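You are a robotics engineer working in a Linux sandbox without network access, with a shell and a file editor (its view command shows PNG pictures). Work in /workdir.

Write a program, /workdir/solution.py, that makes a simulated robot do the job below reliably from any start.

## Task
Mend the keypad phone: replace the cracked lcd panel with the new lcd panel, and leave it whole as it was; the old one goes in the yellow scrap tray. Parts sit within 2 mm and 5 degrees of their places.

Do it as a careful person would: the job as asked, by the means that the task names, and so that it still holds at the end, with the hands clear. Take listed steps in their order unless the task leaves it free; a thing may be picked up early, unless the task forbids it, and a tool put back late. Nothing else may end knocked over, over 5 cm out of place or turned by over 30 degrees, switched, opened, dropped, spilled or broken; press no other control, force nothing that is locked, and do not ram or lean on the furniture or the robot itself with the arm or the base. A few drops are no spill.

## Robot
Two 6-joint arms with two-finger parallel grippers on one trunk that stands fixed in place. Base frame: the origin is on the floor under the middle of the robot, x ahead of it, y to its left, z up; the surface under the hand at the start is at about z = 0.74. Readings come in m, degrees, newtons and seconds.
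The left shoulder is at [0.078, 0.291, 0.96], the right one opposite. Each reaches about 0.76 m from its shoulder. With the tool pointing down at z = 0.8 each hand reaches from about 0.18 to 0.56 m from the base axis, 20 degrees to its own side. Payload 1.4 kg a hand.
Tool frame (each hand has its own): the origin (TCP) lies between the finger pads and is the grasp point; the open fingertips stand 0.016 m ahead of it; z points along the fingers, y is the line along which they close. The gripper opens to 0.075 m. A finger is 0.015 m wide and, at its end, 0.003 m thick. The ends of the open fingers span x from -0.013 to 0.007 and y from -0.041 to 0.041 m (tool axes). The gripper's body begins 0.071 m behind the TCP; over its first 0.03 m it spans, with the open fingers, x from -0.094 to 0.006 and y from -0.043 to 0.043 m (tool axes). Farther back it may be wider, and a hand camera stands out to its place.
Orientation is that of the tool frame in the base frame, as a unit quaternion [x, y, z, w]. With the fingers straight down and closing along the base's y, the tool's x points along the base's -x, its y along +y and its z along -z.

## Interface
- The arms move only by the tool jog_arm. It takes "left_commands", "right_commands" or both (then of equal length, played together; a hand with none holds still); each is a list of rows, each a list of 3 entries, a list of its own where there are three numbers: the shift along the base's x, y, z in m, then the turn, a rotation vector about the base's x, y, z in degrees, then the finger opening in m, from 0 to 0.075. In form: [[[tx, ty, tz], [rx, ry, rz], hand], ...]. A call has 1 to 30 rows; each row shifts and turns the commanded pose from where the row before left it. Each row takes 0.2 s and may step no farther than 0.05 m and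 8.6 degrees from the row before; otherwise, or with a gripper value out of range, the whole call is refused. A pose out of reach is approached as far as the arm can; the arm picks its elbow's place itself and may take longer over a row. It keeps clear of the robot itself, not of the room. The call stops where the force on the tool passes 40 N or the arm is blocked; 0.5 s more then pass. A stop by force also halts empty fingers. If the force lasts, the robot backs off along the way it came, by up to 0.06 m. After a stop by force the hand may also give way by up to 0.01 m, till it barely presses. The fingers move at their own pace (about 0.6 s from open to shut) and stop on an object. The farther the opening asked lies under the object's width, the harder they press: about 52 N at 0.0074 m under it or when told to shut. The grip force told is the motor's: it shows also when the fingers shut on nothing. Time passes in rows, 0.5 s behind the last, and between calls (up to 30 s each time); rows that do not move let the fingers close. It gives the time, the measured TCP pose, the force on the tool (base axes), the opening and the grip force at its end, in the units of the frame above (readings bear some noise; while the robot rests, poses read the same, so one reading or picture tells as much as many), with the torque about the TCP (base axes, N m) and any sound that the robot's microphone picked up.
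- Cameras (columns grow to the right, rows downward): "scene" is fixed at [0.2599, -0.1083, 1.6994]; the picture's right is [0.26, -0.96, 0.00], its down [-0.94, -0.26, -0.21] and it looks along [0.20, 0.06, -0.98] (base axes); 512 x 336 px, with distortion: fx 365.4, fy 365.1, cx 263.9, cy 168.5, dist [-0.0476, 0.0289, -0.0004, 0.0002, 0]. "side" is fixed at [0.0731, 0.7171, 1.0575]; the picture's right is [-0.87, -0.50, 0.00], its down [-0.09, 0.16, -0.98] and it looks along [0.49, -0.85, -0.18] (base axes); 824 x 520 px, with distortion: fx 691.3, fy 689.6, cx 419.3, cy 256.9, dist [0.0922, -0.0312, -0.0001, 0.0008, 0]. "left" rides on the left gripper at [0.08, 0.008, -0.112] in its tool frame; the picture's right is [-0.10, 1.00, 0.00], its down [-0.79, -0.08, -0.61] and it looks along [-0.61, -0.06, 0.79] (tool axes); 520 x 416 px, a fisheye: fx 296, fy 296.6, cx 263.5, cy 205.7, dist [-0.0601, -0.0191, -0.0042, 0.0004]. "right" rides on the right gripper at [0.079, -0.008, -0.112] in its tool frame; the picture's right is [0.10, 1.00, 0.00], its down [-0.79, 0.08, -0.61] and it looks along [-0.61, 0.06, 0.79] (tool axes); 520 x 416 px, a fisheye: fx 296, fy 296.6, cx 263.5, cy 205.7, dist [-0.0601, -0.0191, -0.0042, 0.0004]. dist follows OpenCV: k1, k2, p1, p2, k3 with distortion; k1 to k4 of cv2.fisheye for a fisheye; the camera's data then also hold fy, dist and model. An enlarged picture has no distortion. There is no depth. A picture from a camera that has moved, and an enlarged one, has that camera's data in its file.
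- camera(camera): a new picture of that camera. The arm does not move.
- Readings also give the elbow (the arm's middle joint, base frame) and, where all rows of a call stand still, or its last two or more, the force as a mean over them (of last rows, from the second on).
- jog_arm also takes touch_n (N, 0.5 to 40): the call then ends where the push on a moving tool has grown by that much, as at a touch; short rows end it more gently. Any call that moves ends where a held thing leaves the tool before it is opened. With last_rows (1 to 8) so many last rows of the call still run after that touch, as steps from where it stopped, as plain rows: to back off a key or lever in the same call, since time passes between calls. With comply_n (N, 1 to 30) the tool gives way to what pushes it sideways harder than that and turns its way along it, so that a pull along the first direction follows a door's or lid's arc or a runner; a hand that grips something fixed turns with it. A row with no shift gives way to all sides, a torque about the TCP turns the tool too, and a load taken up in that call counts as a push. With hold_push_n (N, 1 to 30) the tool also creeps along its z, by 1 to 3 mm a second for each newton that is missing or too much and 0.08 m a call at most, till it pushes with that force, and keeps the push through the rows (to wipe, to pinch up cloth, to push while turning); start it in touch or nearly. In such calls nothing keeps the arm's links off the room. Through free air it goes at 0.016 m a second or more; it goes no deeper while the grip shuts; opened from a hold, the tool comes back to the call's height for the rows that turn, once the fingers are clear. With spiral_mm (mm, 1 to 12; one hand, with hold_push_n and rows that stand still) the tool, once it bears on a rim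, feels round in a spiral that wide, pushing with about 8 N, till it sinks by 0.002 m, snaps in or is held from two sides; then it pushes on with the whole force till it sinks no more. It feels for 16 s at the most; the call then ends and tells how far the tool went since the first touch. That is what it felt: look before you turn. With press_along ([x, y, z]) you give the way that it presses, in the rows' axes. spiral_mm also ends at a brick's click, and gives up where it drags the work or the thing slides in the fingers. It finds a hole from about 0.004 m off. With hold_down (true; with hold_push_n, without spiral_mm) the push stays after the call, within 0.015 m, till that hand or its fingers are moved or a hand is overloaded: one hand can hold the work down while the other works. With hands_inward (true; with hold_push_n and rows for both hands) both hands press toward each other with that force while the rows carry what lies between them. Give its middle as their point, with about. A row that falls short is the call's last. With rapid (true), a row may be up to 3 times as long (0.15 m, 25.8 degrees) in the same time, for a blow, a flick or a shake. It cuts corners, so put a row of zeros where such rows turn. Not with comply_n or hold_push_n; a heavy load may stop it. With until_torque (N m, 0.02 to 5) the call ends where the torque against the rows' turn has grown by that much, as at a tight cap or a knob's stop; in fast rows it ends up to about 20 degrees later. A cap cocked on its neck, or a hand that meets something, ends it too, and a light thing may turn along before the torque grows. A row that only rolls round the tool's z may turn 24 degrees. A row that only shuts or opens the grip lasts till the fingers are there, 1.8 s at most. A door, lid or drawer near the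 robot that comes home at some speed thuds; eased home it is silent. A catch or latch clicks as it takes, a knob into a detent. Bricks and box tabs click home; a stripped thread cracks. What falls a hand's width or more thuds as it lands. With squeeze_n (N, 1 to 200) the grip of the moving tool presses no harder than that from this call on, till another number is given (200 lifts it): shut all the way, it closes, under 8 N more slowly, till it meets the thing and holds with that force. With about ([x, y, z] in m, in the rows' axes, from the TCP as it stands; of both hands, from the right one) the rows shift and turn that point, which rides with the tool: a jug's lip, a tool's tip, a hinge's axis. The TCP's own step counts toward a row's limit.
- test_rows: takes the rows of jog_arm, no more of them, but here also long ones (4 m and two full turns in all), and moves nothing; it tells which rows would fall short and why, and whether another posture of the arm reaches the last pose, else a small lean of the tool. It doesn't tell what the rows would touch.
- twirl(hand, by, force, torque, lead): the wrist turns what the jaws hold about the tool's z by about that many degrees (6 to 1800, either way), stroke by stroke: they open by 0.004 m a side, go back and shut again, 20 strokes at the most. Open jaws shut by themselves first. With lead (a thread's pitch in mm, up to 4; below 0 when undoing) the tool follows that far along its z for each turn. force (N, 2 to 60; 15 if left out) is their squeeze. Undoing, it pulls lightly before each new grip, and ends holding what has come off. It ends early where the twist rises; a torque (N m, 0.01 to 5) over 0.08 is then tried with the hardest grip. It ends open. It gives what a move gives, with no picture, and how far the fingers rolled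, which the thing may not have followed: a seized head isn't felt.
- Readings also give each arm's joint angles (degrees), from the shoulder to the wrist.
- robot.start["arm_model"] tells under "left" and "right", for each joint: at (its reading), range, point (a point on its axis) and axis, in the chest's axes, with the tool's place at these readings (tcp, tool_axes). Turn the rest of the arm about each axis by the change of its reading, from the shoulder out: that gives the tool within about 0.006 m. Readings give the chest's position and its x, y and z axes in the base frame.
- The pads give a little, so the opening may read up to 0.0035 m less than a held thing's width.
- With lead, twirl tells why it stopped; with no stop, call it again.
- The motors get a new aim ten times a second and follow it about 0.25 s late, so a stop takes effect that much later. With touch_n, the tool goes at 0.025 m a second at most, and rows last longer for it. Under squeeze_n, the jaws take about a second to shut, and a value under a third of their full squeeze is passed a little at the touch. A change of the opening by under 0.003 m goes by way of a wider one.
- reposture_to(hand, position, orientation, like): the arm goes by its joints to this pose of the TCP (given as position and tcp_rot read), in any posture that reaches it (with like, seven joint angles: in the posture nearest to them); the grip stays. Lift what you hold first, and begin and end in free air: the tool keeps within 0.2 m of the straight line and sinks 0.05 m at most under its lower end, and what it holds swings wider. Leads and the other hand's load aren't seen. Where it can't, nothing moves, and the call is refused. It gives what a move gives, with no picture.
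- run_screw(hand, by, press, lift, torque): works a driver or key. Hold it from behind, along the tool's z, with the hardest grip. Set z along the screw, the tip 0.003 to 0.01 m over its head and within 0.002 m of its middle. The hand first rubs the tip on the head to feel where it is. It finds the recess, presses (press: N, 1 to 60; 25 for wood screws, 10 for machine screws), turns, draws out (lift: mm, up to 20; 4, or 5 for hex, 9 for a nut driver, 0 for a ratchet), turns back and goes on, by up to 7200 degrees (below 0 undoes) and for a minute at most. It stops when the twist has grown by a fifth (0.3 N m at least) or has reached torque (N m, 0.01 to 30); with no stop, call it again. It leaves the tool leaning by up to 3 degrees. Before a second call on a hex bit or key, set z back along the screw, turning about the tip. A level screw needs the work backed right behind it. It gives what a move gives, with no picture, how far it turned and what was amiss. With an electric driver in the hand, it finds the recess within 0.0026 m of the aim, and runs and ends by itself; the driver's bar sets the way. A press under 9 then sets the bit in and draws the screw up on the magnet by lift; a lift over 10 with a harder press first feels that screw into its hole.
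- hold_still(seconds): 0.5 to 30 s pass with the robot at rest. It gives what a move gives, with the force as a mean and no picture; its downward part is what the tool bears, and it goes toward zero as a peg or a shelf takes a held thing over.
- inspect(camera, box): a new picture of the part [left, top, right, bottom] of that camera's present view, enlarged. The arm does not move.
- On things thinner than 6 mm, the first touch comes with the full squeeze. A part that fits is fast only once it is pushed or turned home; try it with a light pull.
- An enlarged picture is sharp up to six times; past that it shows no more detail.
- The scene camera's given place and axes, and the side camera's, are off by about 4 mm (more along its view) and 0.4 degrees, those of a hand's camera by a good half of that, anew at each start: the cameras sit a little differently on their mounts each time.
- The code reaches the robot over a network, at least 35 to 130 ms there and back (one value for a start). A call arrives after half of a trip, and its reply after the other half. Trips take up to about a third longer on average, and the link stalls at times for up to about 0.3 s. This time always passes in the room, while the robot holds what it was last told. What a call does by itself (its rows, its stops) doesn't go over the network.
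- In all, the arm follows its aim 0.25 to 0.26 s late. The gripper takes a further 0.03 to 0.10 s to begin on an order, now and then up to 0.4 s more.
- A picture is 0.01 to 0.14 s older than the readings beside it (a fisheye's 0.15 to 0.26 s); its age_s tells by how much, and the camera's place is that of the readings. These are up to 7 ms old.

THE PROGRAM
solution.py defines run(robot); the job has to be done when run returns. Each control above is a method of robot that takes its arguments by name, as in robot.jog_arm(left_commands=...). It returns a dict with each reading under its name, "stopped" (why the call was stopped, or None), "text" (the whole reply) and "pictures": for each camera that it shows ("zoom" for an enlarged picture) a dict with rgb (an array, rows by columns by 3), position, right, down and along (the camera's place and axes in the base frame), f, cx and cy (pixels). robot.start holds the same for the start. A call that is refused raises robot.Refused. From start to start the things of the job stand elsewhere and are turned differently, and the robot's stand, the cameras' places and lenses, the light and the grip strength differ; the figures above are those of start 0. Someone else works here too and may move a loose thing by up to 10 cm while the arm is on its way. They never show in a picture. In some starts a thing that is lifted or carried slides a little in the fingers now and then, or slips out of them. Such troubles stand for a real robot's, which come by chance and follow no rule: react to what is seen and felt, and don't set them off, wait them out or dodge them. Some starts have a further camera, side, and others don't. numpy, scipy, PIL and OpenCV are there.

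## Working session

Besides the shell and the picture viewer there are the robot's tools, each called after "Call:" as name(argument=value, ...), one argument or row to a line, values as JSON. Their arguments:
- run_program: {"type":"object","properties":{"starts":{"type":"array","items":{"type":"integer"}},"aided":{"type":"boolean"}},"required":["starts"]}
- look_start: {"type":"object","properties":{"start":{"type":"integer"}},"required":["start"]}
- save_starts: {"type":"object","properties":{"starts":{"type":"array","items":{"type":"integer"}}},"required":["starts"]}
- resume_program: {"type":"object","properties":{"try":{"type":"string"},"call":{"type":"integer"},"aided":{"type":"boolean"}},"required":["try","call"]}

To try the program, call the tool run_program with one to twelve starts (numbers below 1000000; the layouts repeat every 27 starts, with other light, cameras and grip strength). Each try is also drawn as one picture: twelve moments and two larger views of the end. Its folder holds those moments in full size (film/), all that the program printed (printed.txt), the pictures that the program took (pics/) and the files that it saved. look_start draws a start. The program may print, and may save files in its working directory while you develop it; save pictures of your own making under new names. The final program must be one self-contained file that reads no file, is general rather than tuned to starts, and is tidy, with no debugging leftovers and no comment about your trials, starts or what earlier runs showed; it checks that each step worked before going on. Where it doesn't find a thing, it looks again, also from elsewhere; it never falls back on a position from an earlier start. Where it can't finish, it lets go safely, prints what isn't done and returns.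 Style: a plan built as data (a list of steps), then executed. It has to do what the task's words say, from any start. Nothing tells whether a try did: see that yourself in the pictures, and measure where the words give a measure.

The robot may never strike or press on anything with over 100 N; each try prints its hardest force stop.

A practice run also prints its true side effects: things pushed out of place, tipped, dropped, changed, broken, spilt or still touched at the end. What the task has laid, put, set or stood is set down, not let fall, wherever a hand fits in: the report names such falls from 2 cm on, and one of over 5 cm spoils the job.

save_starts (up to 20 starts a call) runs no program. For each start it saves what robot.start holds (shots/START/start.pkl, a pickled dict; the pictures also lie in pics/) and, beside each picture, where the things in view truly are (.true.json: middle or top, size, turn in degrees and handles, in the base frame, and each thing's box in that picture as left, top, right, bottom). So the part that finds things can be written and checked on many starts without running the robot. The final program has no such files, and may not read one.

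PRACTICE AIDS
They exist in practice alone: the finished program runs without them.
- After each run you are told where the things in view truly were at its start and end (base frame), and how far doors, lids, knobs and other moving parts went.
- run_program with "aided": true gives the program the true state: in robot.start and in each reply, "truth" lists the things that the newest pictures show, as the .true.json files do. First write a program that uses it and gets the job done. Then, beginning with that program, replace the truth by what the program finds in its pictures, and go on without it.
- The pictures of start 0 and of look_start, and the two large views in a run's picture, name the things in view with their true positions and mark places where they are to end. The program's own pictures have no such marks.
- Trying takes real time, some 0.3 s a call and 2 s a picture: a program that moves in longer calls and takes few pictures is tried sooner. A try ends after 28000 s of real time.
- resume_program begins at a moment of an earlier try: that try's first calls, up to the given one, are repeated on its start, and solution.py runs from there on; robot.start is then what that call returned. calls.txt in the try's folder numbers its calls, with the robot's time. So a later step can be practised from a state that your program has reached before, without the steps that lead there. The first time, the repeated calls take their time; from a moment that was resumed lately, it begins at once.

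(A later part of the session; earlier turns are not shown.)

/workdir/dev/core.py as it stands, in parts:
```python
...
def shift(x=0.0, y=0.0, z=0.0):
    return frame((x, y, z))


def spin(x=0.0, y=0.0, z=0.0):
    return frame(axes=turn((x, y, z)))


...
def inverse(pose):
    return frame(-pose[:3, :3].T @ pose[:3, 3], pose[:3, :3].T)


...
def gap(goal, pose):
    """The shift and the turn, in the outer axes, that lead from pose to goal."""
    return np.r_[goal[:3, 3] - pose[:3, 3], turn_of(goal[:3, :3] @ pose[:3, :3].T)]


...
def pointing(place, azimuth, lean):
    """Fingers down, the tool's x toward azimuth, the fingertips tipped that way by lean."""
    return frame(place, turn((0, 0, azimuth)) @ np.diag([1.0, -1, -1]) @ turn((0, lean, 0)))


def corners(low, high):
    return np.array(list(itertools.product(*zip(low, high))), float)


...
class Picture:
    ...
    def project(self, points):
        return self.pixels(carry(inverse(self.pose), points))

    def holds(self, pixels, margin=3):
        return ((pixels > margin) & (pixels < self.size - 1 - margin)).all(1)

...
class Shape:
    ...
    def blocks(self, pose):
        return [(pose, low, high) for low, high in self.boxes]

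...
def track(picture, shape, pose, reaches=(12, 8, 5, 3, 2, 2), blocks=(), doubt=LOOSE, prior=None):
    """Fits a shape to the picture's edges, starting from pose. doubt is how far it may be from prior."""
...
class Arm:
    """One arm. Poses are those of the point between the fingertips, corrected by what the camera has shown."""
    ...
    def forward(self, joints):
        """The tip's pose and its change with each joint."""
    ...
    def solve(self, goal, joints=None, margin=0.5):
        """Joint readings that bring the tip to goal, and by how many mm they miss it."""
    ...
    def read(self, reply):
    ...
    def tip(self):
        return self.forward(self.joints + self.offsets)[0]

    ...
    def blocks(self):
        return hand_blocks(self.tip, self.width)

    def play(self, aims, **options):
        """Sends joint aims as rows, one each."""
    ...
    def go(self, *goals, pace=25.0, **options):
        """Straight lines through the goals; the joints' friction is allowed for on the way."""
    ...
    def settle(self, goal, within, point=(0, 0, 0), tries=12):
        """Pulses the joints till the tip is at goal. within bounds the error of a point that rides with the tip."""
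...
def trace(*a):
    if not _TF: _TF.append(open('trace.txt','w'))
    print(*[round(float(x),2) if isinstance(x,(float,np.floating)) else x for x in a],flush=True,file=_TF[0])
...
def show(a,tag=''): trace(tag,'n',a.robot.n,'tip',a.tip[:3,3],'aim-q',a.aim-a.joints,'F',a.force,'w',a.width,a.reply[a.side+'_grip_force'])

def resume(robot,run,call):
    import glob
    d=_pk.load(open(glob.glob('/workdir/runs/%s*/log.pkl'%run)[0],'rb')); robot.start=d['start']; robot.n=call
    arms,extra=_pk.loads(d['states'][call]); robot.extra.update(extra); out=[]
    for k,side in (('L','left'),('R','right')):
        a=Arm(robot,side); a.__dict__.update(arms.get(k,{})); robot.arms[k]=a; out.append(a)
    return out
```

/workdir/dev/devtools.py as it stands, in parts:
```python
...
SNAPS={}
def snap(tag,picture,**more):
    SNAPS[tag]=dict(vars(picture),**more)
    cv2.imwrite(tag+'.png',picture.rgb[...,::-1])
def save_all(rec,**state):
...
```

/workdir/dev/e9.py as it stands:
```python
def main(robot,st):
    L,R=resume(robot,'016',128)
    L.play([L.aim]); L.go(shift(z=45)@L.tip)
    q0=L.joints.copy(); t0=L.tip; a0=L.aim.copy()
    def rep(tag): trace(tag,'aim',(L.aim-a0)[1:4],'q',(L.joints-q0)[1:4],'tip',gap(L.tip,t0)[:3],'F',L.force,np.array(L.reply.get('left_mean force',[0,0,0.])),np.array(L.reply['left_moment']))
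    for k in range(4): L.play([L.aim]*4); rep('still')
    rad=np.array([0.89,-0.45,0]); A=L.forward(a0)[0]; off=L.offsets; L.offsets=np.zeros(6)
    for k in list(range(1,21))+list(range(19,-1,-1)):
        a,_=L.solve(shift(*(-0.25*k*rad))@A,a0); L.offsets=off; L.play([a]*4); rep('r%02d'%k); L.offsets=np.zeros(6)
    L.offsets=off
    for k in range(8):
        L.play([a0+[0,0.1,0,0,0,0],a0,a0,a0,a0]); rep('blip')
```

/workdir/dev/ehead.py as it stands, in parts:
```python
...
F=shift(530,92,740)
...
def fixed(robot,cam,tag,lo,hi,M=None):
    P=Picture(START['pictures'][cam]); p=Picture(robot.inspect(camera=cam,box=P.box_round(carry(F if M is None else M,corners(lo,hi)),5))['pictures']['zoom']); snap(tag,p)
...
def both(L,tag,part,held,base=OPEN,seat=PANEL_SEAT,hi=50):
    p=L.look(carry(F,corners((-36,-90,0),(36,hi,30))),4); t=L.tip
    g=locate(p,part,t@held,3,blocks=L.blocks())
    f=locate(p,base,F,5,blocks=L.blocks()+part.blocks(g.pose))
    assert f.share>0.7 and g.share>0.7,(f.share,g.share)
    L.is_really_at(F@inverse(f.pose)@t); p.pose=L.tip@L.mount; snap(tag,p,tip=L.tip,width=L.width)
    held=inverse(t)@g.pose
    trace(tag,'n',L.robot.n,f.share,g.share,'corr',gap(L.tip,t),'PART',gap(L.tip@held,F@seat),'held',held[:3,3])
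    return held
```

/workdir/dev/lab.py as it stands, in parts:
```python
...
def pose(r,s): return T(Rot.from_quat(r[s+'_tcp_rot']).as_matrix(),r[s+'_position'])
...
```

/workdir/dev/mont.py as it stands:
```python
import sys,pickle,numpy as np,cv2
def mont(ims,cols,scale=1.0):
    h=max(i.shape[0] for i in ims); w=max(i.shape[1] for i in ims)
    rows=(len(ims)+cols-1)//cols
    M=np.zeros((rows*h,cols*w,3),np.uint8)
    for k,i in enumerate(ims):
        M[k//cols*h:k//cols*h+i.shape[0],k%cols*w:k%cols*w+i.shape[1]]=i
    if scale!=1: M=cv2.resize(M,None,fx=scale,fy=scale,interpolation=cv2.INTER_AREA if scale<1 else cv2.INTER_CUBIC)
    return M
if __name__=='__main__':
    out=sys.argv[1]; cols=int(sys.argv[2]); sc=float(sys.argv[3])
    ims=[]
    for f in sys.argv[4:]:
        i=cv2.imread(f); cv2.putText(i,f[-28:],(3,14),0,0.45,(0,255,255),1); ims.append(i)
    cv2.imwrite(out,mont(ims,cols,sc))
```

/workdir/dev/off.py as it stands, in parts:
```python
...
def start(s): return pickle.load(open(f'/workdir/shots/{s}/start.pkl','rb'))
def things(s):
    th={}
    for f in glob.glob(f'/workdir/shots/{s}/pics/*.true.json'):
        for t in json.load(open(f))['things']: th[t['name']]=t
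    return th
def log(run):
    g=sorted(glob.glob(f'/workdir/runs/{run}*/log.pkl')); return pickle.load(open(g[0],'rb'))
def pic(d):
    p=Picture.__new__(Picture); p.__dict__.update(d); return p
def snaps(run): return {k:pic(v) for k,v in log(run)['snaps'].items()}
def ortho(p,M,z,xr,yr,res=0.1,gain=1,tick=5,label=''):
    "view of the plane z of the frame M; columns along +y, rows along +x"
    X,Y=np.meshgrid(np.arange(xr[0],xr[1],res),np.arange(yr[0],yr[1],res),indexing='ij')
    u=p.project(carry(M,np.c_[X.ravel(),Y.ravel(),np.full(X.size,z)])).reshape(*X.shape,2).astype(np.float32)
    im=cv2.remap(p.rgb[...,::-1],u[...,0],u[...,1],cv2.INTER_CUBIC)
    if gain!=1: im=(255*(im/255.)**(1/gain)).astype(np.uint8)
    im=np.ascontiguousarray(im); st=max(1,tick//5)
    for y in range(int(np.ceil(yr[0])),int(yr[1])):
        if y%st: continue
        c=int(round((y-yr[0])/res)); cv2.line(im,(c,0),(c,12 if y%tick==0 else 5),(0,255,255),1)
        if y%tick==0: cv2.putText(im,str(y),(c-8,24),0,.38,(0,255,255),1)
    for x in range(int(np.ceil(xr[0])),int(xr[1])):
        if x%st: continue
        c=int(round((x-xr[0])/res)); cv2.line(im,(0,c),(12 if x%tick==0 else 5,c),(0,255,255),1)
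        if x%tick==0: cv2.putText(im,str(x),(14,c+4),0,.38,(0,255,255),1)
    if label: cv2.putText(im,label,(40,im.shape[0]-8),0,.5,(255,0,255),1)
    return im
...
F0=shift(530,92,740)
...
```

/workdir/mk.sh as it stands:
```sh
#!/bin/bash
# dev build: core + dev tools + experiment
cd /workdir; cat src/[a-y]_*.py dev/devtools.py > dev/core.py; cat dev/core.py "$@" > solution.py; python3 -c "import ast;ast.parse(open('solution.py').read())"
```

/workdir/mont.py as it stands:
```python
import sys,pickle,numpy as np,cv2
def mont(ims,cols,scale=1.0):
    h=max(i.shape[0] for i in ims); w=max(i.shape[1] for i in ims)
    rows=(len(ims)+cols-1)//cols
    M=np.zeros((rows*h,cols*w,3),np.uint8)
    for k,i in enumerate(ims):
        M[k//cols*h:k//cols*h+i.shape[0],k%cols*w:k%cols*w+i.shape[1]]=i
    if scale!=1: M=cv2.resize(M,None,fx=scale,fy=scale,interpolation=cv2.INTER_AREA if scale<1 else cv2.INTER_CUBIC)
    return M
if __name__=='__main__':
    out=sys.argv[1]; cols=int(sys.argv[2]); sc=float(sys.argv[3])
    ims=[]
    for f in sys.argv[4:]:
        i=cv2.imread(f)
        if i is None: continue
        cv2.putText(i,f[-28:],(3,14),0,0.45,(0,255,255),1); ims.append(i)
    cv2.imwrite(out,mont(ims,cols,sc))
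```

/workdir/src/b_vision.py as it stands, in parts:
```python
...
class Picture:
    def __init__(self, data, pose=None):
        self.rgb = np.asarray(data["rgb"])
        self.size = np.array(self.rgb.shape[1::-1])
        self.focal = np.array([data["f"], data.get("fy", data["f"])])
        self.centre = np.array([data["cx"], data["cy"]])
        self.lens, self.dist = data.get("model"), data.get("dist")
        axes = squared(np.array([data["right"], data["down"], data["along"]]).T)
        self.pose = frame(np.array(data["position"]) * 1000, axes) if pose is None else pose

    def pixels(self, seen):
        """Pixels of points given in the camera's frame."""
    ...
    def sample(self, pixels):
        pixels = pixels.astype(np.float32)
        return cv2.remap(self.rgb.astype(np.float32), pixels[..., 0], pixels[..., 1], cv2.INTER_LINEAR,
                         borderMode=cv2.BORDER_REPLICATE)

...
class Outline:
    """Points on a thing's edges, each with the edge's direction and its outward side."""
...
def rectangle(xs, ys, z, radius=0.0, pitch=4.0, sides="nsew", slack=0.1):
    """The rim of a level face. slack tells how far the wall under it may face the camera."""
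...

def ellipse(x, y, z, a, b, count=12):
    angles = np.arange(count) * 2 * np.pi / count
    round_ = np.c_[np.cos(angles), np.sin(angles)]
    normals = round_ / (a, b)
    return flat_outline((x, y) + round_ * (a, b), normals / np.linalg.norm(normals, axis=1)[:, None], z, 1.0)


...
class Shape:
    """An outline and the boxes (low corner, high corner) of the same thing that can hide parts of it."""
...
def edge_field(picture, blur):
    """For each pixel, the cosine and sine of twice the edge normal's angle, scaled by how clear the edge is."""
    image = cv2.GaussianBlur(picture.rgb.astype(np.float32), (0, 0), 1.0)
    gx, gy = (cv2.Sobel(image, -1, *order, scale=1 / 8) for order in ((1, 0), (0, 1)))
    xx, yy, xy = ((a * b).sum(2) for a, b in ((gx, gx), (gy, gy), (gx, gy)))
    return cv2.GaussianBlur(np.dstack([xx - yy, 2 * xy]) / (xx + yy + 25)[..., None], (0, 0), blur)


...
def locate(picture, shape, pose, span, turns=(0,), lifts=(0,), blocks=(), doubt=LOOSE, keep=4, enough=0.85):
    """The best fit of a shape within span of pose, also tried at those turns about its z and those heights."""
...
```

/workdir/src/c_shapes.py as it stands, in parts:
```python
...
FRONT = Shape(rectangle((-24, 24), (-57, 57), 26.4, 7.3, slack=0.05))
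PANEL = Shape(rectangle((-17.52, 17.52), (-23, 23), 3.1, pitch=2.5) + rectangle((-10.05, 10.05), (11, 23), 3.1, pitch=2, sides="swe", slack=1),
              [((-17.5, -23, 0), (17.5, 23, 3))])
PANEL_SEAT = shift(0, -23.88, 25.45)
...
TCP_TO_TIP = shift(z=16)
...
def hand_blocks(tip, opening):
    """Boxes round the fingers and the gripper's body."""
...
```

View /workdir/v/m.jpg

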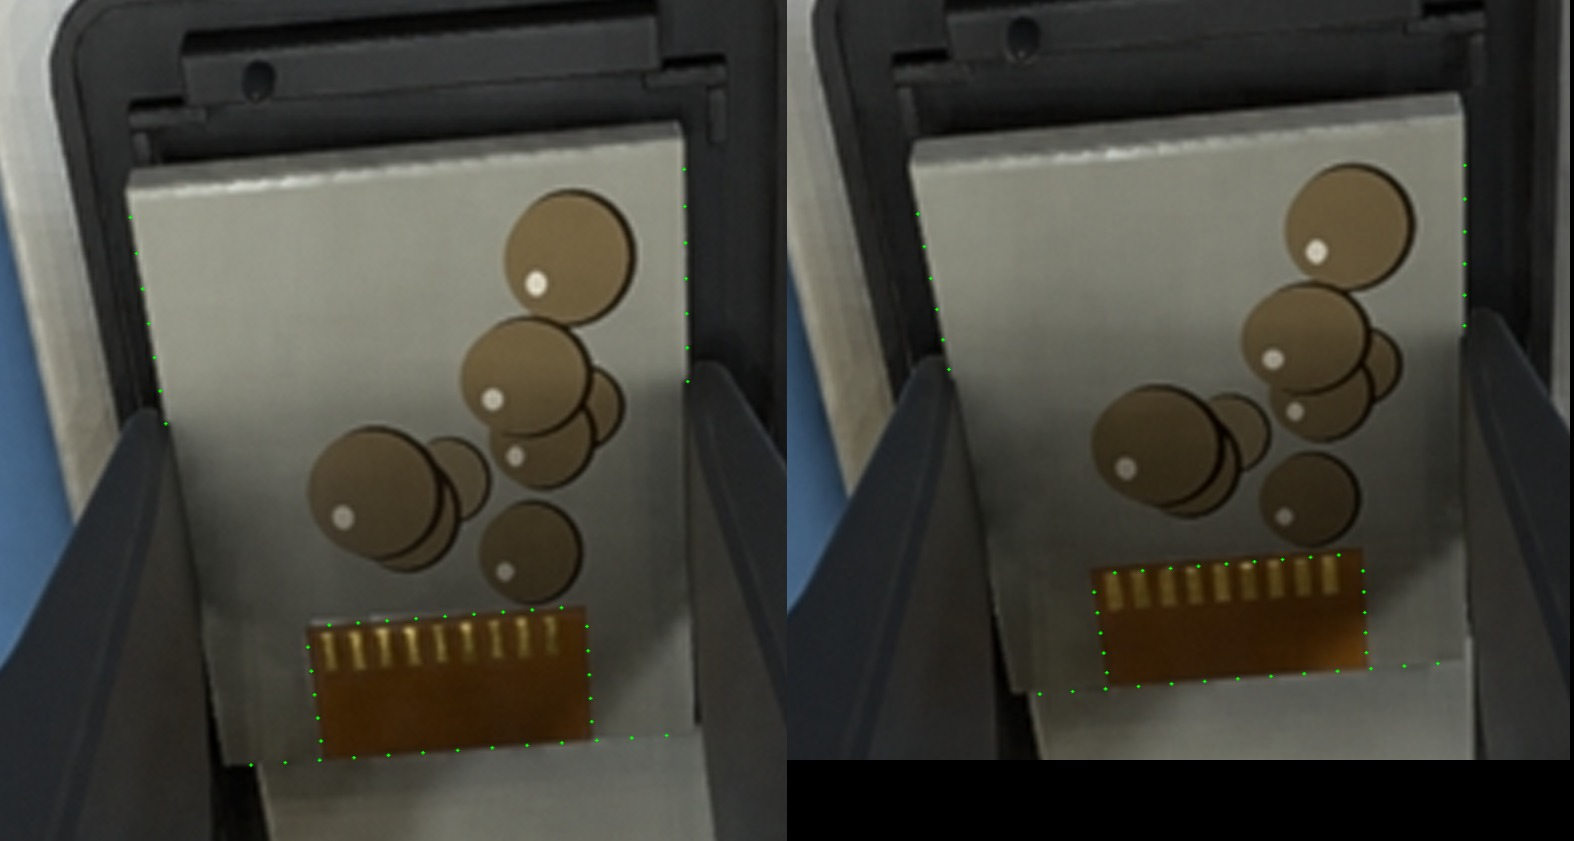

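```bash
cd /workdir && python3 - <<'E'
s=open('src/b_vision.py').read()
s=s.replace('''def ellipse(x, y, z, a, b, count=12):''','''def foot(xs, ys, z, radius=0.0, pitch=4.0):
    """The lower rim of upright walls, which shows only where they face the camera."""
    rim = rectangle(xs, ys, z, radius, pitch)
    return Outline(rim.points, rim.along, -rim.outward, -0.1)


def ellipse(x, y, z, a, b, count=12):''')
s=s.replace('''        self.rgb = np.asarray(data["rgb"])
''','''        self.rgb = np.asarray(data["rgb"], np.float32)
''').replace("cv2.remap(self.rgb.astype(np.float32), pixels[..., 0], pixels[..., 1], cv2.INTER_LINEAR,\n                         borderMode=cv2.BORDER_REPLICATE)","cv2.remap(self.rgb, pixels[..., 0], pixels[..., 1], cv2.INTER_LINEAR, borderMode=cv2.BORDER_REPLICATE)").replace("picture.rgb.astype(np.float32)","picture.rgb")
open('src/b_vision.py','w').write(s)
s=open('src/c_shapes.py').read()
s=s.replace("PANEL = Shape(rectangle((-17.52, 17.52), (-23, 23), 3.1, pitch=2.5) +","PANEL = Shape(rectangle((-17.52, 17.52), (-23, 23), 3.1, pitch=2.5) + foot((-17.5, 17.5), (-23, 23), 0, pitch=2) +")
open('src/c_shapes.py','w').write(s)
s=open('dev/devtools.py').read()
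s=s.replace("SNAPS[tag]=dict(vars(picture),**more)","SNAPS[tag]=dict(vars(picture),**more); SNAPS[tag]['rgb']=picture.rgb.astype(np.uint8)").replace("cv2.imwrite(tag+'.png',picture.rgb[...,::-1])","")
open('dev/devtools.py','w').write(s)
s=open('dev/off.py').read()
s=s.replace("p.__dict__.update(d); return p","p.__dict__.update(d); p.rgb=p.rgb.astype(np.float32); return p").replace("p.rgb[...,::-1]","p.rgb[...,::-1].astype(np.uint8)")
open('dev/off.py','w').write(s)
E
./mk.sh dev/ehead.py dev/e9.py; cd dev; cat > t9.py <<'E'
from off import *
S=snaps('018')
held=inverse(pointing((0,-24,26),270,5))@PANEL_SEAT; held[:3,3]=(-0.28,0.02,0.5)
for k,p in S.items():
    if k[0]=='s': continue
    g=locate(p,PANEL,p.tip@held,3,blocks=hand_blocks(p.tip,p.width)); h=inverse(p.tip)@g.pose
    print(k.ljust(8),round(g.share,2),g.spread,gap(inverse(held)@h,np.eye(4)),'world',gap(g.pose,F0@PANEL_SEAT))
E
python3 t9.py
```

```text
h00      0.89 [0.04 0.14 0.23 0.23 0.44 0.13] [ 0.04  0.99 -0.35 -4.91 -0.92 -0.28] world [ 1.40  2.64  2.50 -2.18 -2.94 -0.21]
h01      0.95 [0.03 0.12 0.22 0.24 0.44 0.12] [-0.03 -0.11  0.31 -2.48  0.39 -0.16] world [ 2.01  0.02  6.16  4.45 -2.59  0.30]
h02      0.97 [0.03 0.12 0.22 0.24 0.41 0.12] [-0.04 -0.08  0.26 -2.41  0.26 -0.18] world [ 1.60  1.20  5.11  2.60 -1.89 -0.11]
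 touch0  0.9 [0.04 0.14 0.22 0.24 0.46 0.13] [ 0.03  1.03 -0.30 -4.73 -1.16 -0.25] world [ 1.35  2.49  3.90  0.32 -3.24 -0.29]
 push0   0.9 [0.04 0.14 0.23 0.23 0.43 0.13] [ 0.04  0.98 -0.27 -4.89 -0.74 -0.27] world [-0.29  0.90  2.42 -0.36 -2.33 -0.29]
 twist0  0.95 [0.04 0.16 0.23 0.23 0.41 0.14] [ 0.05  1.12 -0.23 -6.77 -0.43 -0.23] world [-0.22  0.89  0.06 -2.23 -1.75 -0.14]
h10      0.92 [0.03 0.13 0.20 0.21 0.39 0.11] [-0.04  0.03  0.39 -6.43 -0.12 -0.21] world [ 4.05 -6.64  6.88  1.02 -3.21  0.20]
h11      0.95 [0.04 0.16 0.23 0.21 0.39 0.14] [-0.01  1.11  0.14 -8.54 -0.16 -0.37] world [ 0.31  4.85  1.26  0.51 -1.41  0.51]
h12      0.93 [0.04 0.16 0.22 0.21 0.38 0.13] [-0.00  1.14  0.08 -8.45 -0.31 -0.35] world [ 4.79  1.50  2.46  0.38 -2.86  0.07]
 touch1  0.89 [0.04 0.16 0.22 0.21 0.37 0.14] [ 0.03  1.18  0.03 -8.45 -0.29 -0.34] world [ 4.73  1.54  2.36  0.38 -2.89  0.07]
 push1   0.93 [0.04 0.16 0.22 0.20 0.38 0.14] [ 0.04  1.19  0.02 -8.40 -0.28 -0.34] world [ 3.80  0.50  2.18  0.14 -2.54  0.10]
 twist1  0.66 [0.04 0.14 0.29 0.33 0.58 0.16] [ 0.09 -3.28  3.14 -1.10  0.60 -0.62] world [ 3.64 -4.41  3.49  7.46 -1.29  0.02]
h20      0.95 [0.04 0.17 0.22 0.20 0.37 0.14] [  0.00   1.25   0.20 -10.75  -0.57  -0.13] world [-0.15  1.76  1.63 -0.95 -2.48 -0.47]
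h21      0.94 [0.03 0.15 0.22 0.21 0.38 0.12] [-0.01 -0.12  1.00 -8.18  0.02 -0.15] world [ 0.64  2.06  5.37  0.61 -0.08 -0.19]
h22      0.97 [0.04 0.18 0.22 0.19 0.36 0.14] [  0.00   1.21   0.25 -11.45  -0.49  -0.09] world [ 0.16  4.20  2.66  1.58 -2.36 -0.37]
 touch2  0.95 [0.04 0.18 0.23 0.20 0.40 0.14] [  0.00   1.21   0.26 -11.42  -0.24  -0.12] world [-0.13  4.28  1.94  1.61 -2.11 -0.38]
 push2   0.98 [0.04 0.17 0.22 0.19 0.34 0.14] [ -0.00   1.23   0.24 -11.47  -0.42  -0.11] world [-0.11  4.26  1.87  1.55 -2.20 -0.40]
 twist2  0.93 [0.04 0.18 0.22 0.19 0.39 0.14] [  0.04   1.23   0.26 -11.60  -0.04  -0.13] world [-0.16  3.21  1.63  1.23 -1.63 -0.31]
h30      0.71 [0.03 0.13 0.18 0.18 0.36 0.12] [ -2.33  -8.84  15.52 -10.62   3.31   0.05] world [ -5.20 -12.31  15.38   1.97  -0.29   0.27]
h31      0.95 [0.03 0.17 0.20 0.17 0.31 0.12] [ -0.06  -0.23   1.45 -12.92   1.10  -0.07] world [ 3.01  0.18  4.59  0.88 -1.74  0.07]
h32      0.66 [0.07 0.18 0.27 0.25 0.53 0.25] [-0.05  0.54  2.62 -7.20  1.01 -0.09] world [ 3.28  1.55  7.73  9.77 -3.54  0.46]
 touch3  0.68 [0.05 0.18 0.30 0.32 0.56 0.17] [ 0.13  0.70  3.91 -4.03 -0.21 -0.57] world [ 2.36  1.78  6.45 13.13 -4.46 -0.14]
 push3   0.64 [0.05 0.13 0.35 0.48 0.78 0.17] [-0.56 -0.99 -3.80  4.47 -1.12 -2.16] world [ 1.84  1.94 -1.41 21.48 -5.02 -1.55]
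 twist3  0.68 [0.05 0.18 0.27 0.27 0.47 0.17] [-0.05 -3.23  3.44 -6.85  2.92 -0.37] world [ 0.52 -3.99  4.48  9.83 -0.96  0.14]
h40      0.65 [0.04 0.15 0.24 0.27 0.56 0.15] [-0.05 -3.43  3.58 -6.75  3.28 -0.37] world [-0.53 -4.23  4.84  9.91 -0.90  0.58]
h41      0.73 [0.06 0.19 0.25 0.22 0.46 0.19] [ -0.03   2.34   1.37 -10.04  -0.18   0.07] world [ 0.16  2.34  4.55  6.64 -4.88  0.58]
h42      0.78 [0.06 0.19 0.24 0.21 0.42 0.19] [ -0.05   2.27   1.34 -10.37  -0.03   0.09] world [-1.03  1.07  5.74  5.93 -4.47  0.56]
 touch4  0.63 [0.04 0.15 0.23 0.26 0.59 0.15] [-0.01 -3.68  3.84 -6.77  2.83 -0.44] world [-1.06 -5.38  6.26  9.50 -1.56  0.58]
 push4   0.68 [0.04 0.13 0.15 0.14 0.28 0.12] [ -2.32  -8.52  15.73 -15.71   3.11  -0.91] world [ -4.90 -14.29  15.97   0.31  -1.03  -0.22]
 twist4  0.68 [0.04 0.16 0.18 0.16 0.30 0.13] [ -2.23  -7.71  15.13 -15.12   3.92  -0.61] world [ -5.13 -13.32  14.64   0.97  -0.09   0.31]
```

```bash
cd /workdir && sed -i 's/rectangle((-10.05, 10.05), (11, 23), 3.1, pitch=2, sides="swe", slack=1)/rectangle((-10.05, 10.05), (11, 23), 3.1, pitch=2, sides="we", slack=1)/' src/c_shapes.py && python3 - <<'E'
s=open('dev/ehead.py').read()
s=s.replace("g=locate(p,part,t@held,3,blocks=L.blocks())","g=track(p,part,t@held,(8,5,3,2,2),L.blocks(),(0.5,1,0.2,3,1,1))")
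open('dev/ehead.py','w').write(s)
E
cat > dev/e9.py <<'E'
def repose(L,tip):
    q,_=L.solve(tip); T=L.forward(q)[0]@inverse(TCP_TO_TIP)
    r=L.robot.reposture_to(hand=L.side,position=(T[:3,3]/1000).tolist(),orientation=Rotation.from_matrix(T[:3,:3]).as_quat().tolist())
    L.read(r); L.aim=q; trace('repose',r['time'],L.aim-L.joints,r['text'].split('\n')[0])
def main(robot,st):
    L,R=resume(robot,'016',128)
    L.play([L.aim])
    held=inverse(pointing((0,-24,26),270,5))@PANEL_SEAT@shift(0,0,0)
    held[:3,3]=(-0.28,0.02,0.3)
    for i,(dx,dy,dw) in enumerate([(1.2,-1,0),(-0.5,1.2,0.3),(1.5,1.5,-0.3)]):
        T=F@shift(dx,dy,3.5)@PANEL_SEAT@spin(0,0,dw)
        L.go(shift(z=6)@T@inverse(held),pace=4)
        for k in range(3):
            L.settle(T@inverse(held),(0.7,0.7,1,1,0.7,0.4),held[:3,3],tries=6); held=both(L,'h%d%d'%(i,k),PANEL,held)
            if (np.abs(gap(T,L.tip@held))<(0.8,0.8,1.2,1.5,1,0.5)).all(): break
        off=L.offsets.copy(); t=L.tip
        L.play([L.aim+[0,1.3,0,0,0,0],L.aim+[0,1.9,0,0,0,0]]); show(L,'touch')
        L.play([L.aim]*3,hold_push_n=6,spiral_mm=2.5); trace([l for l in L.reply['text'].split('\n') if not l.startswith(('left_','right_','chest'))]); show(L,'spiral')
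        held=both(L,' sp%d'%i,PANEL,held)
        fixed(robot,'side','s%d'%i,(-25,-52,24),(10,4,32))
        L.offsets=off
        L.play([L.aim]); show(L,'after')
        repose(L,shift(z=14)@t); show(L,'reposed')
E
./mk.sh dev/ehead.py dev/e9.py
```

```text
(no output)
```

Call:
resume_program(
  try="016_start0",
  call=128,
)

```text
start 0: the program ran to its end; ended at 226 s after 67 calls; force stops 0; side effects: kp cracked is still touched; picture: runs/022_start0/film.png
truly, at the start (base frame, m): new lcd panel middle [0.549, -0.059, 0.742], turned -57.0 degrees; front housing middle [0.53, 0.092, 0.768], turned -90.0 degrees; rear housing middle [0.53, 0.092, 0.772], turned -90.0 degrees; red back cover middle [0.53, 0.092, 0.777], turned -90.0 degrees; scrap tray top [0.396, 0.026, 0.744], turned 2.0 degrees; yellow scrap tray middle [0.396, 0.026, 0.752], turned 2.0 degrees; purple cell middle [0.455, -0.233, 0.772], turned 98.0 degrees; purple cell middle [0.505, -0.233, 0.772], turned -90.0 degrees; purple cell middle [0.455, -0.283, 0.772], turned 145.0 degrees; purple cell middle [0.505, -0.283, 0.772], turned -43.0 degrees; purple cell middle [0.455, -0.333, 0.772], turned -168.0 degrees; purple cell middle [0.505, -0.333, 0.772], turned 4.0 degrees; purple cell middle [0.455, -0.383, 0.772], turned -121.0 degrees; purple cell middle [0.505, -0.383, 0.772], turned 51.0 degrees; blue control board middle [0.59, -0.308, 0.755], turned -92.0 degrees
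truly, at the end (base frame, m): new lcd panel middle [0.549, -0.059, 0.742], turned -57.0 degrees; green main board middle [0.549, 0.283, 0.749], turned -90.0 degrees; tiny loudspeaker middle [0.549, 0.245, 0.751], turned -90.0 degrees; camera module middle [0.549, 0.264, 0.752], turned -90.0 degrees; front housing middle [0.53, 0.092, 0.768], turned -90.0 degrees; rear housing middle [0.474, 0.281, 0.753], turned -90.0 degrees; red back cover middle [0.474, 0.281, 0.758], turned -90.0 degrees; cracked lcd panel middle [0.538, 0.066, 0.79], turned -90.0 degrees; scrap tray top [0.396, 0.026, 0.744], turned 2.0 degrees; yellow scrap tray middle [0.396, 0.026, 0.752], turned 2.0 degrees; leaflet middle [0.769, -0.001, 0.873], turned -79.0 degrees; purple cell middle [0.455, -0.233, 0.772], turned 98.0 degrees; purple cell middle [0.505, -0.233, 0.772], turned -90.0 degrees; purple cell middle [0.455, -0.283, 0.772], turned 145.0 degrees; purple cell middle [0.505, -0.283, 0.772], turned -43.0 degrees; purple cell middle [0.455, -0.333, 0.772], turned -168.0 degrees
```

```bash
cd /workdir; cat runs/022*/trace.txt
```

```text
h00 n 137 0.94 0.96 corr [-0.17  0.06 -1.68  0.49  0.00 -0.06] PART [ 0.37  0.38  1.96 -1.23 -0.58 -0.08] held [-0.97  0.01  0.41]
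h01 n 144 0.93 0.93 corr [-0.04 -0.70 -0.15  0.04  0.04 -0.01] PART [ 1.22 -1.23  3.67 -0.32 -1.18  0.03] held [-1.06  0.01  0.57]
h02 n 151 0.9 0.93 corr [-0.38 -0.33 -0.06  0.03 -0.03 -0.07] PART [ 0.61 -1.21  3.68 -0.40 -1.14 -0.03] held [-1.11 -0.01  0.67]
touch n 152 tip [530.47  66.30 768.73] aim-q [ 0.03  1.79 -0.04  0.07 -0.03  0.05] F [-1.10  0.50  2.00] w 34.1 12.3
['time: 156.2', "left joints allow a turn about the tool's z of: [40.0, 0.0]", 'the left tool went since the first touch: [0.0005, -0.0001, -0.0026]']
spiral n 153 tip [529.12  63.14 764.38] aim-q [-0.19  0.53  1.38 -0.74  0.46 -0.34] F [0.60 3.30 7.40] w 34.1 12.6
 sp0 n 154 0.94 0.96 corr [ 1.34  2.72  1.87 -0.52 -0.03  0.23] PART [ 0.45 -0.67  0.28 -5.08 -0.12  0.24] held [-1.62 -0.01  0.41]
after n 156 tip [529.26  63.18 764.39] aim-q [-0.19  0.53  1.38 -0.74  0.44 -0.45] F [0.40 2.90 9.10] w 34.1 12.4
repose 158.4 [ 0.00 -1.98  0.03  1.11  0.39 -0.30] time: 158.4
reposed n 157 tip [529.18  65.22 767.35] aim-q [ 0.00 -1.98  0.03  1.11  0.39 -0.30] F [ 1.70 -0.40 -0.90] w 34.1 12.8
h10 n 164 0.87 0.96 corr [ 1.58  0.57  0.17 -0.10 -0.07  0.10] PART [ 1.64  1.67  3.71  0.47 -0.92  0.59] held [-1.91 -0.01  0.15]
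h11 n 166 0.89 1.0 corr [ 0.07 -0.18  0.09  0.03  0.00 -0.01] PART [-1.06  1.29  4.10  0.75 -0.67  0.38] held [-1.91 -0.02 -0.06]
touch n 167 tip [529.27  67.81 768.42] aim-q [ 0.08  1.77 -0.01 -0.02  0.09 -0.10] F [-1.40  1.30  1.40] w 34.1 12.7
['time: 186.1', "left joints allow a turn about the tool's z of: [50.0, 0.0]", 'the left tool went since the first touch: [0.0002, 0.0, -0.0015]']
spiral n 168 tip [529.19  66.28 764.07] aim-q [ 0.16  3.20 -4.01  3.77  0.76  0.04] F [ 4.60 -0.80  9.00] w 34.1 13.1
 sp1 n 169 0.9 0.94 corr [-0.45  1.12  1.68 -0.23  0.04  0.15] PART [-1.24  1.16  0.54 -1.84  1.17 -0.08] held [-1.88 -0.05 -0.27]
after n 171 tip [529.22  66.23 764.01] aim-q [ 0.17  3.23 -4.10  3.87  0.79  0.12] F [ 5.40 -0.70  9.20] w 34.1 13.1
repose 188.2 [ 0.18  0.77 -1.04  2.13  0.60  0.09] time: 188.2
reposed n 172 tip [535.09  64.72 786.50] aim-q [ 0.18  0.77 -1.04  2.13  0.60  0.09] F [-1.60  0.60 -0.30] w 34.1 13.2
h20 n 175 0.89 0.79 corr [-1.14 -0.40 -0.30  0.05  0.09 -0.11] PART [-0.19  1.62  2.65  3.18 -0.41 -0.44] held [-2.39 -0.00 -0.47]
h21 n 182 0.89 0.98 corr [-0.07 -0.02 -0.02 -0.07  0.01 -0.01] PART [ 0.62  1.41  2.52 -2.93  1.82 -0.32] held [-1.68 -0.01 -0.55]
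h22 n 189 0.88 0.98 corr [ 0.60 -0.07  0.62  0.01 -0.15 -0.00] PART [ 2.49  1.45  4.82  0.19  0.41 -0.22] held [-1.66  0.00 -0.61]
touch n 190 tip [532.80  67.63 768.83] aim-q [ 0.05  1.76  0.23 -0.04  0.08  0.05] F [-0.10  0.30  2.10] w 34.1 13.1
['time: 223.4', "left joints allow a turn about the tool's z of: [60.0, 0.0]", 'the left tool went since the first touch: [0.0003, 0.0, -0.0013]']
spiral n 191 tip [532.93  65.20 764.93] aim-q [-0.02  3.18 -3.65  3.78  0.60 -0.24] F [3.30 0.20 9.30] w 34.1 12.4
 sp2 n 192 0.86 0.96 corr [-0.17  2.32  1.51 -0.16  0.05  0.25] PART [ 2.70  1.12  1.78 -2.56 -0.98  0.26] held [-1.73  0.00 -0.77]
after n 194 tip [532.91  65.24 764.92] aim-q [-0.03  3.18 -3.65  3.77  0.57 -0.23] F [4.00 2.00 8.40] w 34.1 12.6
repose 225.6 [ 0.09  0.51 -0.23  1.61  0.58 -0.20] time: 225.6
reposed n 195 tip [539.33  64.11 788.05] aim-q [ 0.09  0.51 -0.23  1.61  0.58 -0.20] F [-2.40  1.00  0.60] w 34.1 12.8
```

```bash
cd /workdir/dev && cat > t9.py <<'E'
from off import *
for r in ('017','018','022'):
    d=log(r); print(r,d['L']['breakaway'],d['L']['offsets'])
class Rb: pass
for s in range(27):
    st=start(s); P=Picture(st['pictures']['scene']); print(s,P.pose[:3,3],P.focal[0],P.size,'side' in st['pictures'],things(s)['front housing']['centre'][1],P.holds(P.project(corners((250,-300,740),(720,450,740))[::2])))
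r=Rb(); r.start=start(0); L=Arm(r,'left'); print(L.pivots,L.axes,L.home,L.limits,L.home_tip,sep='\n'); R=Arm(r,'right'); print(R.pivots,R.axes,R.home,R.limits,sep='\n')
E
python3 t9.py; head -30 ../runs/022*/trace2.txt
```

```text
017 {1: array([1.12, 2.55, 1.88, 1.69, 1.59, 1.03]), -1: array([0.58, 2.70, 1.34, 2.32, 2.47, 0.93])} [ 0.52  2.18 -4.30  3.71  2.43  0.58]
018 {1: array([1.07, 3.00, 1.14, 1.46, 2.00, 1.18]), -1: array([1.09, 2.70, 2.98, 2.42, 1.86, 1.12])} [ 0.15  2.12 -4.21  3.49  2.89  0.51]
022 {1: array([0.78, 2.94, 0.64, 0.84, 0.93, 0.97]), -1: array([0.87, 2.70, 1.17, 2.11, 1.28, 0.90])} [ 0.54  2.44 -4.48  3.79  2.60  0.55]
0 [ 259.90 -108.30 1699.40] 365.4 [512 336] True 0.092 [ True  True  True  True]
1 [ 221.80  -27.20 1662.60] 387.0 [512 336] True 0.042 [ True  True  True  True]
2 [ 242.40 -157.70 1657.90] 364.4 [512 336] True 0.142 [False  True  True  True]
3 [ 354.80  292.70 1628.90] 429.6 [512 336] True 0.092 [ True False  True False]
4 [ 351.60   96.80 1675.60] 390.1 [512 336] True 0.092 [ True False  True  True]
5 [ 248.80  393.70 1734.10] 429.6 [512 336] True 0.142 [ True False  True  True]
6 [ 269.80   24.50 1643.30] 411.8 [512 336] True 0.142 [False  True  True  True]
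7 [ 272.00  300.10 1696.80] 429.6 [512 336] True 0.042 [ True False  True  True]
8 [ 319.70   89.00 1712.30] 429.6 [512 336] True 0.042 [ True False  True  True]
9 [  -5.00   64.60 2032.50] 429.6 [512 336] True 0.042 [ True  True  True  True]
10 [ 343.50  -50.80 1715.70] 262.0 [512 336] True 0.042 [ True  True  True  True]
11 [  71.30   75.70 1985.00] 429.6 [512 336] True 0.042 [ True  True  True  True]
12 [ 267.30 -108.20 1686.10] 411.5 [512 336] True 0.142 [False  True  True  True]
13 [ 299.40   81.40 1675.00] 409.9 [512 336] True 0.142 [ True  True  True  True]
14 [ 200.10   73.70 1663.60] 401.5 [512 336] True 0.042 [ True  True  True  True]
15 [ 352.90  -47.90 1699.90] 370.0 [512 336] True 0.142 [False  True  True  True]
16 [ 323.10  213.80 1718.20] 429.6 [512 336] True 0.042 [ True False  True  True]
17 [ 215.30 -103.40 1694.70] 357.5 [512 336] True 0.042 [ True  True  True  True]
18 [ 121.40  -14.00 2055.80] 429.6 [512 336] True 0.042 [ True  True  True  True]
19 [ 160.80   92.30 1686.90] 384.8 [512 336] True 0.042 [ True  True  True  True]
20 [ 124.40   76.10 1674.10] 414.1 [512 336] True 0.042 [ True  True  True  True]
21 [ 285.30  222.20 1729.70] 369.4 [512 336] True 0.092 [ True  True  True  True]
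22 [ 302.00  117.20 1724.60] 303.9 [512 336] True 0.142 [ True  True  True  True]
23 [ 159.60   94.30 1718.60] 344.9 [512 336] True 0.143 [ True  True  True  True]
24 [ 319.00 -116.90 1715.70] 345.6 [512 336] True 0.042 [ True  True  True  True]
25 [ 314.10   15.50 1701.90] 321.9 [512 336] True 0.042 [ True  True  True  True]
26 [ 301.90  -84.00 1692.00] 421.6 [512 336] True 0.042 [False  True  True  True]
[[  60.06  299.99  919.10]
 [  77.66  290.48  960.00]
 [ 119.55  268.08 1219.70]
 [ 341.33  149.33 1202.00]
 [ 376.73  130.42 1128.30]
 [ 342.23  149.13 1092.70]]
[[ 0.00  0.00 -1.00]
 [ 0.47  0.88  0.00]
 [ 0.47  0.88  0.00]
 [ 0.47  0.88  0.00]
 [ 0.88 -0.47  0.01]
 [-0.01 -0.00  1.00]]
[28.16 10.36 97.42 71.76 90.30 27.50]
[[-148.00  173.00]
 [ -88.00  118.00]
 [   2.00  175.00]
 [ -88.00   88.00]
 [   2.00  178.00]
 [-118.00  118.00]]
[[ -1.00   0.01   0.01 299.58]
 [  0.01   1.00   0.00 149.75]
 [ -0.01   0.00  -1.00 945.30]
 [  0.00   0.00   0.00   1.00]]
[[  59.94 -300.01  919.10]
 [  76.24 -288.42  960.00]
 [ 159.05 -229.73 1203.70]
 [ 364.88  -83.97 1202.20]
 [ 397.29  -60.98 1128.30]
 [ 365.18  -83.87 1092.90]]
[[ 0.00  0.00  1.00]
 [-0.58  0.82  0.00]
 [-0.58  0.82  0.00]
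 [-0.58  0.82  0.00]
 [-0.82 -0.58 -0.00]
 [ 0.00 -0.00 -1.00]]
[35.33 22.62 81.49 75.74 90.12 34.43]
[[-148.00  173.00]
 [ -88.00  118.00]
 [   2.00  175.00]
 [ -88.00   88.00]
 [   2.00  178.00]
 [-118.00  118.00]]
   pulse [ 1.21 -1.94 -2.01 -0.21 -0.58  0.03] [ 0.16  0.00  0.46 -0.98  0.00  0.19] [ 0.03  0.05  0.27 -0.46 -0.02  0.08]
   pulse [ 0.88 -1.52 -0.52 -0.15 -0.45 -0.02] [ 0.21  0.00  0.00 -0.32  0.24  0.18] [ 0.12 -0.02 -0.02 -0.00  0.39  0.11]
   pulse [ 0.69 -1.61 -0.41 -0.50 -0.29 -0.02] [ 0.14  0.00  0.00 -0.28  0.00  0.13] [ 0.06  0.00  0.00 -0.02  0.03  0.09]
   pulse [ 0.81 -1.14 -0.35 -0.52 -0.28 -0.04] [ 0.09  0.00  0.00 -0.27  0.00  0.05] [ 0.08 -0.03  0.07 -0.10  0.09  0.10]
   pulse [ 0.82 -0.67 -0.20 -0.59 -0.20 -0.07] [ 0.00  0.00  0.00 -0.24 -0.11 -0.06] [ 0.01  0.00 -0.00 -0.00 -0.00 -0.09]
   pulse [ 0.92 -0.60 -0.20 -0.59 -0.19  0.04] [ 0.00  0.00  0.00 -0.23 -0.08  0.04] [-0.01  0.02 -0.06  0.03  0.01  0.09]
   pulse [ 0.83 -1.38  1.54  1.23  0.58  0.08] [ 0.25  0.00 -0.43  0.29  0.39  0.38] [ 0.34 -0.02 -0.58  0.53  0.69  0.51]
   pulse [ 0.24 -0.33 -0.50  0.60  0.86 -0.10] [0.08 0.00 0.00 0.00 0.15 0.07] [ 0.03 -0.03  0.08 -0.00  0.10  0.08]
   pulse [ 0.52 -0.50 -0.28  0.49  0.84 -0.15] [ 0.00  0.00  0.00 -0.11 -0.07 -0.08] [ 0.04 -0.00 -0.01 -0.12  0.00 -0.10]
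   pulse [ 0.20  0.03 -0.39  0.53  0.97 -0.01] [0.00 0.00 0.00 0.00 0.00 0.05] [-0.01  0.01  0.01  0.00 -0.00  0.03]
   pulse [ 0.19 -0.09 -0.30  0.53  0.95 -0.05] [0.00 0.00 0.00 0.00 0.00 0.01] [-0.07  0.00 -0.04  0.06  0.00  0.07]
   pulse [-0.10 -0.65 -0.46  0.52  0.93 -0.19] [ 0.07  0.00  0.00  0.00  0.00 -0.05] [ 0.02  0.03 -0.06  0.02 -0.01 -0.08]
   pulse [-0.02  0.23 -0.17  0.32  1.18 -0.03] [-0.07  0.00  0.00  0.09 -0.15  0.00] [-0.06 -0.01  0.00  0.11 -0.17  0.07]
   pulse [ 0.32  0.06 -0.32  0.44  1.02 -0.16] [ 0.00  0.00  0.00  0.00  0.05 -0.06] [ 0.01 -0.01 -0.00 -0.01  0.08 -0.17]
   pulse [ 0.30 -0.08 -0.35  0.38  1.08  0.01] [0.00 0.00 0.00 0.00 0.00 0.09] [-0.02  0.00  0.00  0.01 -0.02  0.16]
   pulse [ 0.18 -0.24 -0.32  0.39  1.05 -0.17] [ 0.00  0.00  0.00  0.00 -0.05 -0.08] [-0.03 -0.00 -0.00  0.00 -0.08 -0.17]
   pulse [ 0.28 -0.24 -0.41  0.47  1.02 -0.03] [ 0.00  0.00  0.00  0.00 -0.04  0.06] [-0.00  0.01 -0.01 -0.02  0.01  0.08]
   pulse [ 0.14 -0.24 -0.34  0.47  1.03 -0.12] [ 0.00  0.00  0.00  0.00 -0.05 -0.04] [-0.02  0.01  0.00 -0.01 -0.11 -0.08]
   pulse [-0.07 -0.66 -6.46  0.11  0.33  0.04] [ 0.00  0.75  0.00 -0.56 -0.19  0.05] [ 0.06  0.28  0.09 -1.30 -0.42  0.17]
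   pulse [-3.60  2.73 -4.20  0.85  1.04 -0.08] [ 0.00  0.00  0.84  0.00  0.37 -0.07] [-0.01  0.02  1.29  0.08  0.10 -0.08]
   pulse [ 2.93 -0.33  1.97  0.23 -0.21 -0.01] [ 0.00  0.00 -0.50  0.00  0.24  0.03] [-0.04 -0.02 -1.21 -0.00  0.32  0.09]
   pulse [-3.61  0.80 -3.52  0.40  1.05 -0.13] [ 0.00  0.00  0.72  0.00 -0.17 -0.11] [ 0.04  0.00  1.23  0.03 -0.32 -0.02]
   pulse [ 3.04 -0.37  1.91  0.22 -0.23 -0.08] [ 0.00  0.00 -0.45 -0.12  0.25 -0.05] [ 0.02  0.01 -0.42 -0.33  0.27  0.01]
   pulse [-2.14 -0.47 -0.21 -0.47  0.92 -0.29] [ 0.00  0.00  0.00  0.38 -0.38 -0.27] [-0.04  0.01  0.01  0.52 -0.47 -0.20]
   pulse [ 2.83 -2.48  0.71 -0.36 -0.97  0.19] [ 0.09  0.00  0.00 -0.77 -0.15  0.27] [ 0.15 -0.02  0.11 -0.78 -0.03  0.22]
   pulse [ 1.69 -0.12  0.85 -3.17  0.42  0.14] [-0.74  0.00  0.00 -0.35 -1.93 -0.59] [-0.34  0.05 -0.11 -0.14 -0.94 -0.12]
   pulse [ 0.56  0.25  0.14 -2.23  0.24 -0.08] [-0.55  0.00  0.18 -0.33 -1.40 -0.62] [-0.34 -0.01  0.14 -0.55 -0.96 -0.50]
   pulse [-0.96  0.95 -0.17 -1.18  0.29  0.09] [-0.24  0.00  0.00  0.28 -0.54 -0.16] [-0.27  0.03 -0.11  0.66 -0.49 -0.07]
   pulse [ 0.84 -0.75 -0.56 -0.93 -0.43 -0.10] [-0.10  0.00  0.20 -0.51 -0.40 -0.21] [-0.06 -0.04  0.10 -0.48 -0.50 -0.31]
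   pulse [-0.22  0.88 -0.95 -0.32 -0.21  0.15] [0.00 0.00 0.12 0.00 0.21 0.15] [-0.03 -0.03  0.48  0.00  0.21  0.22]
```

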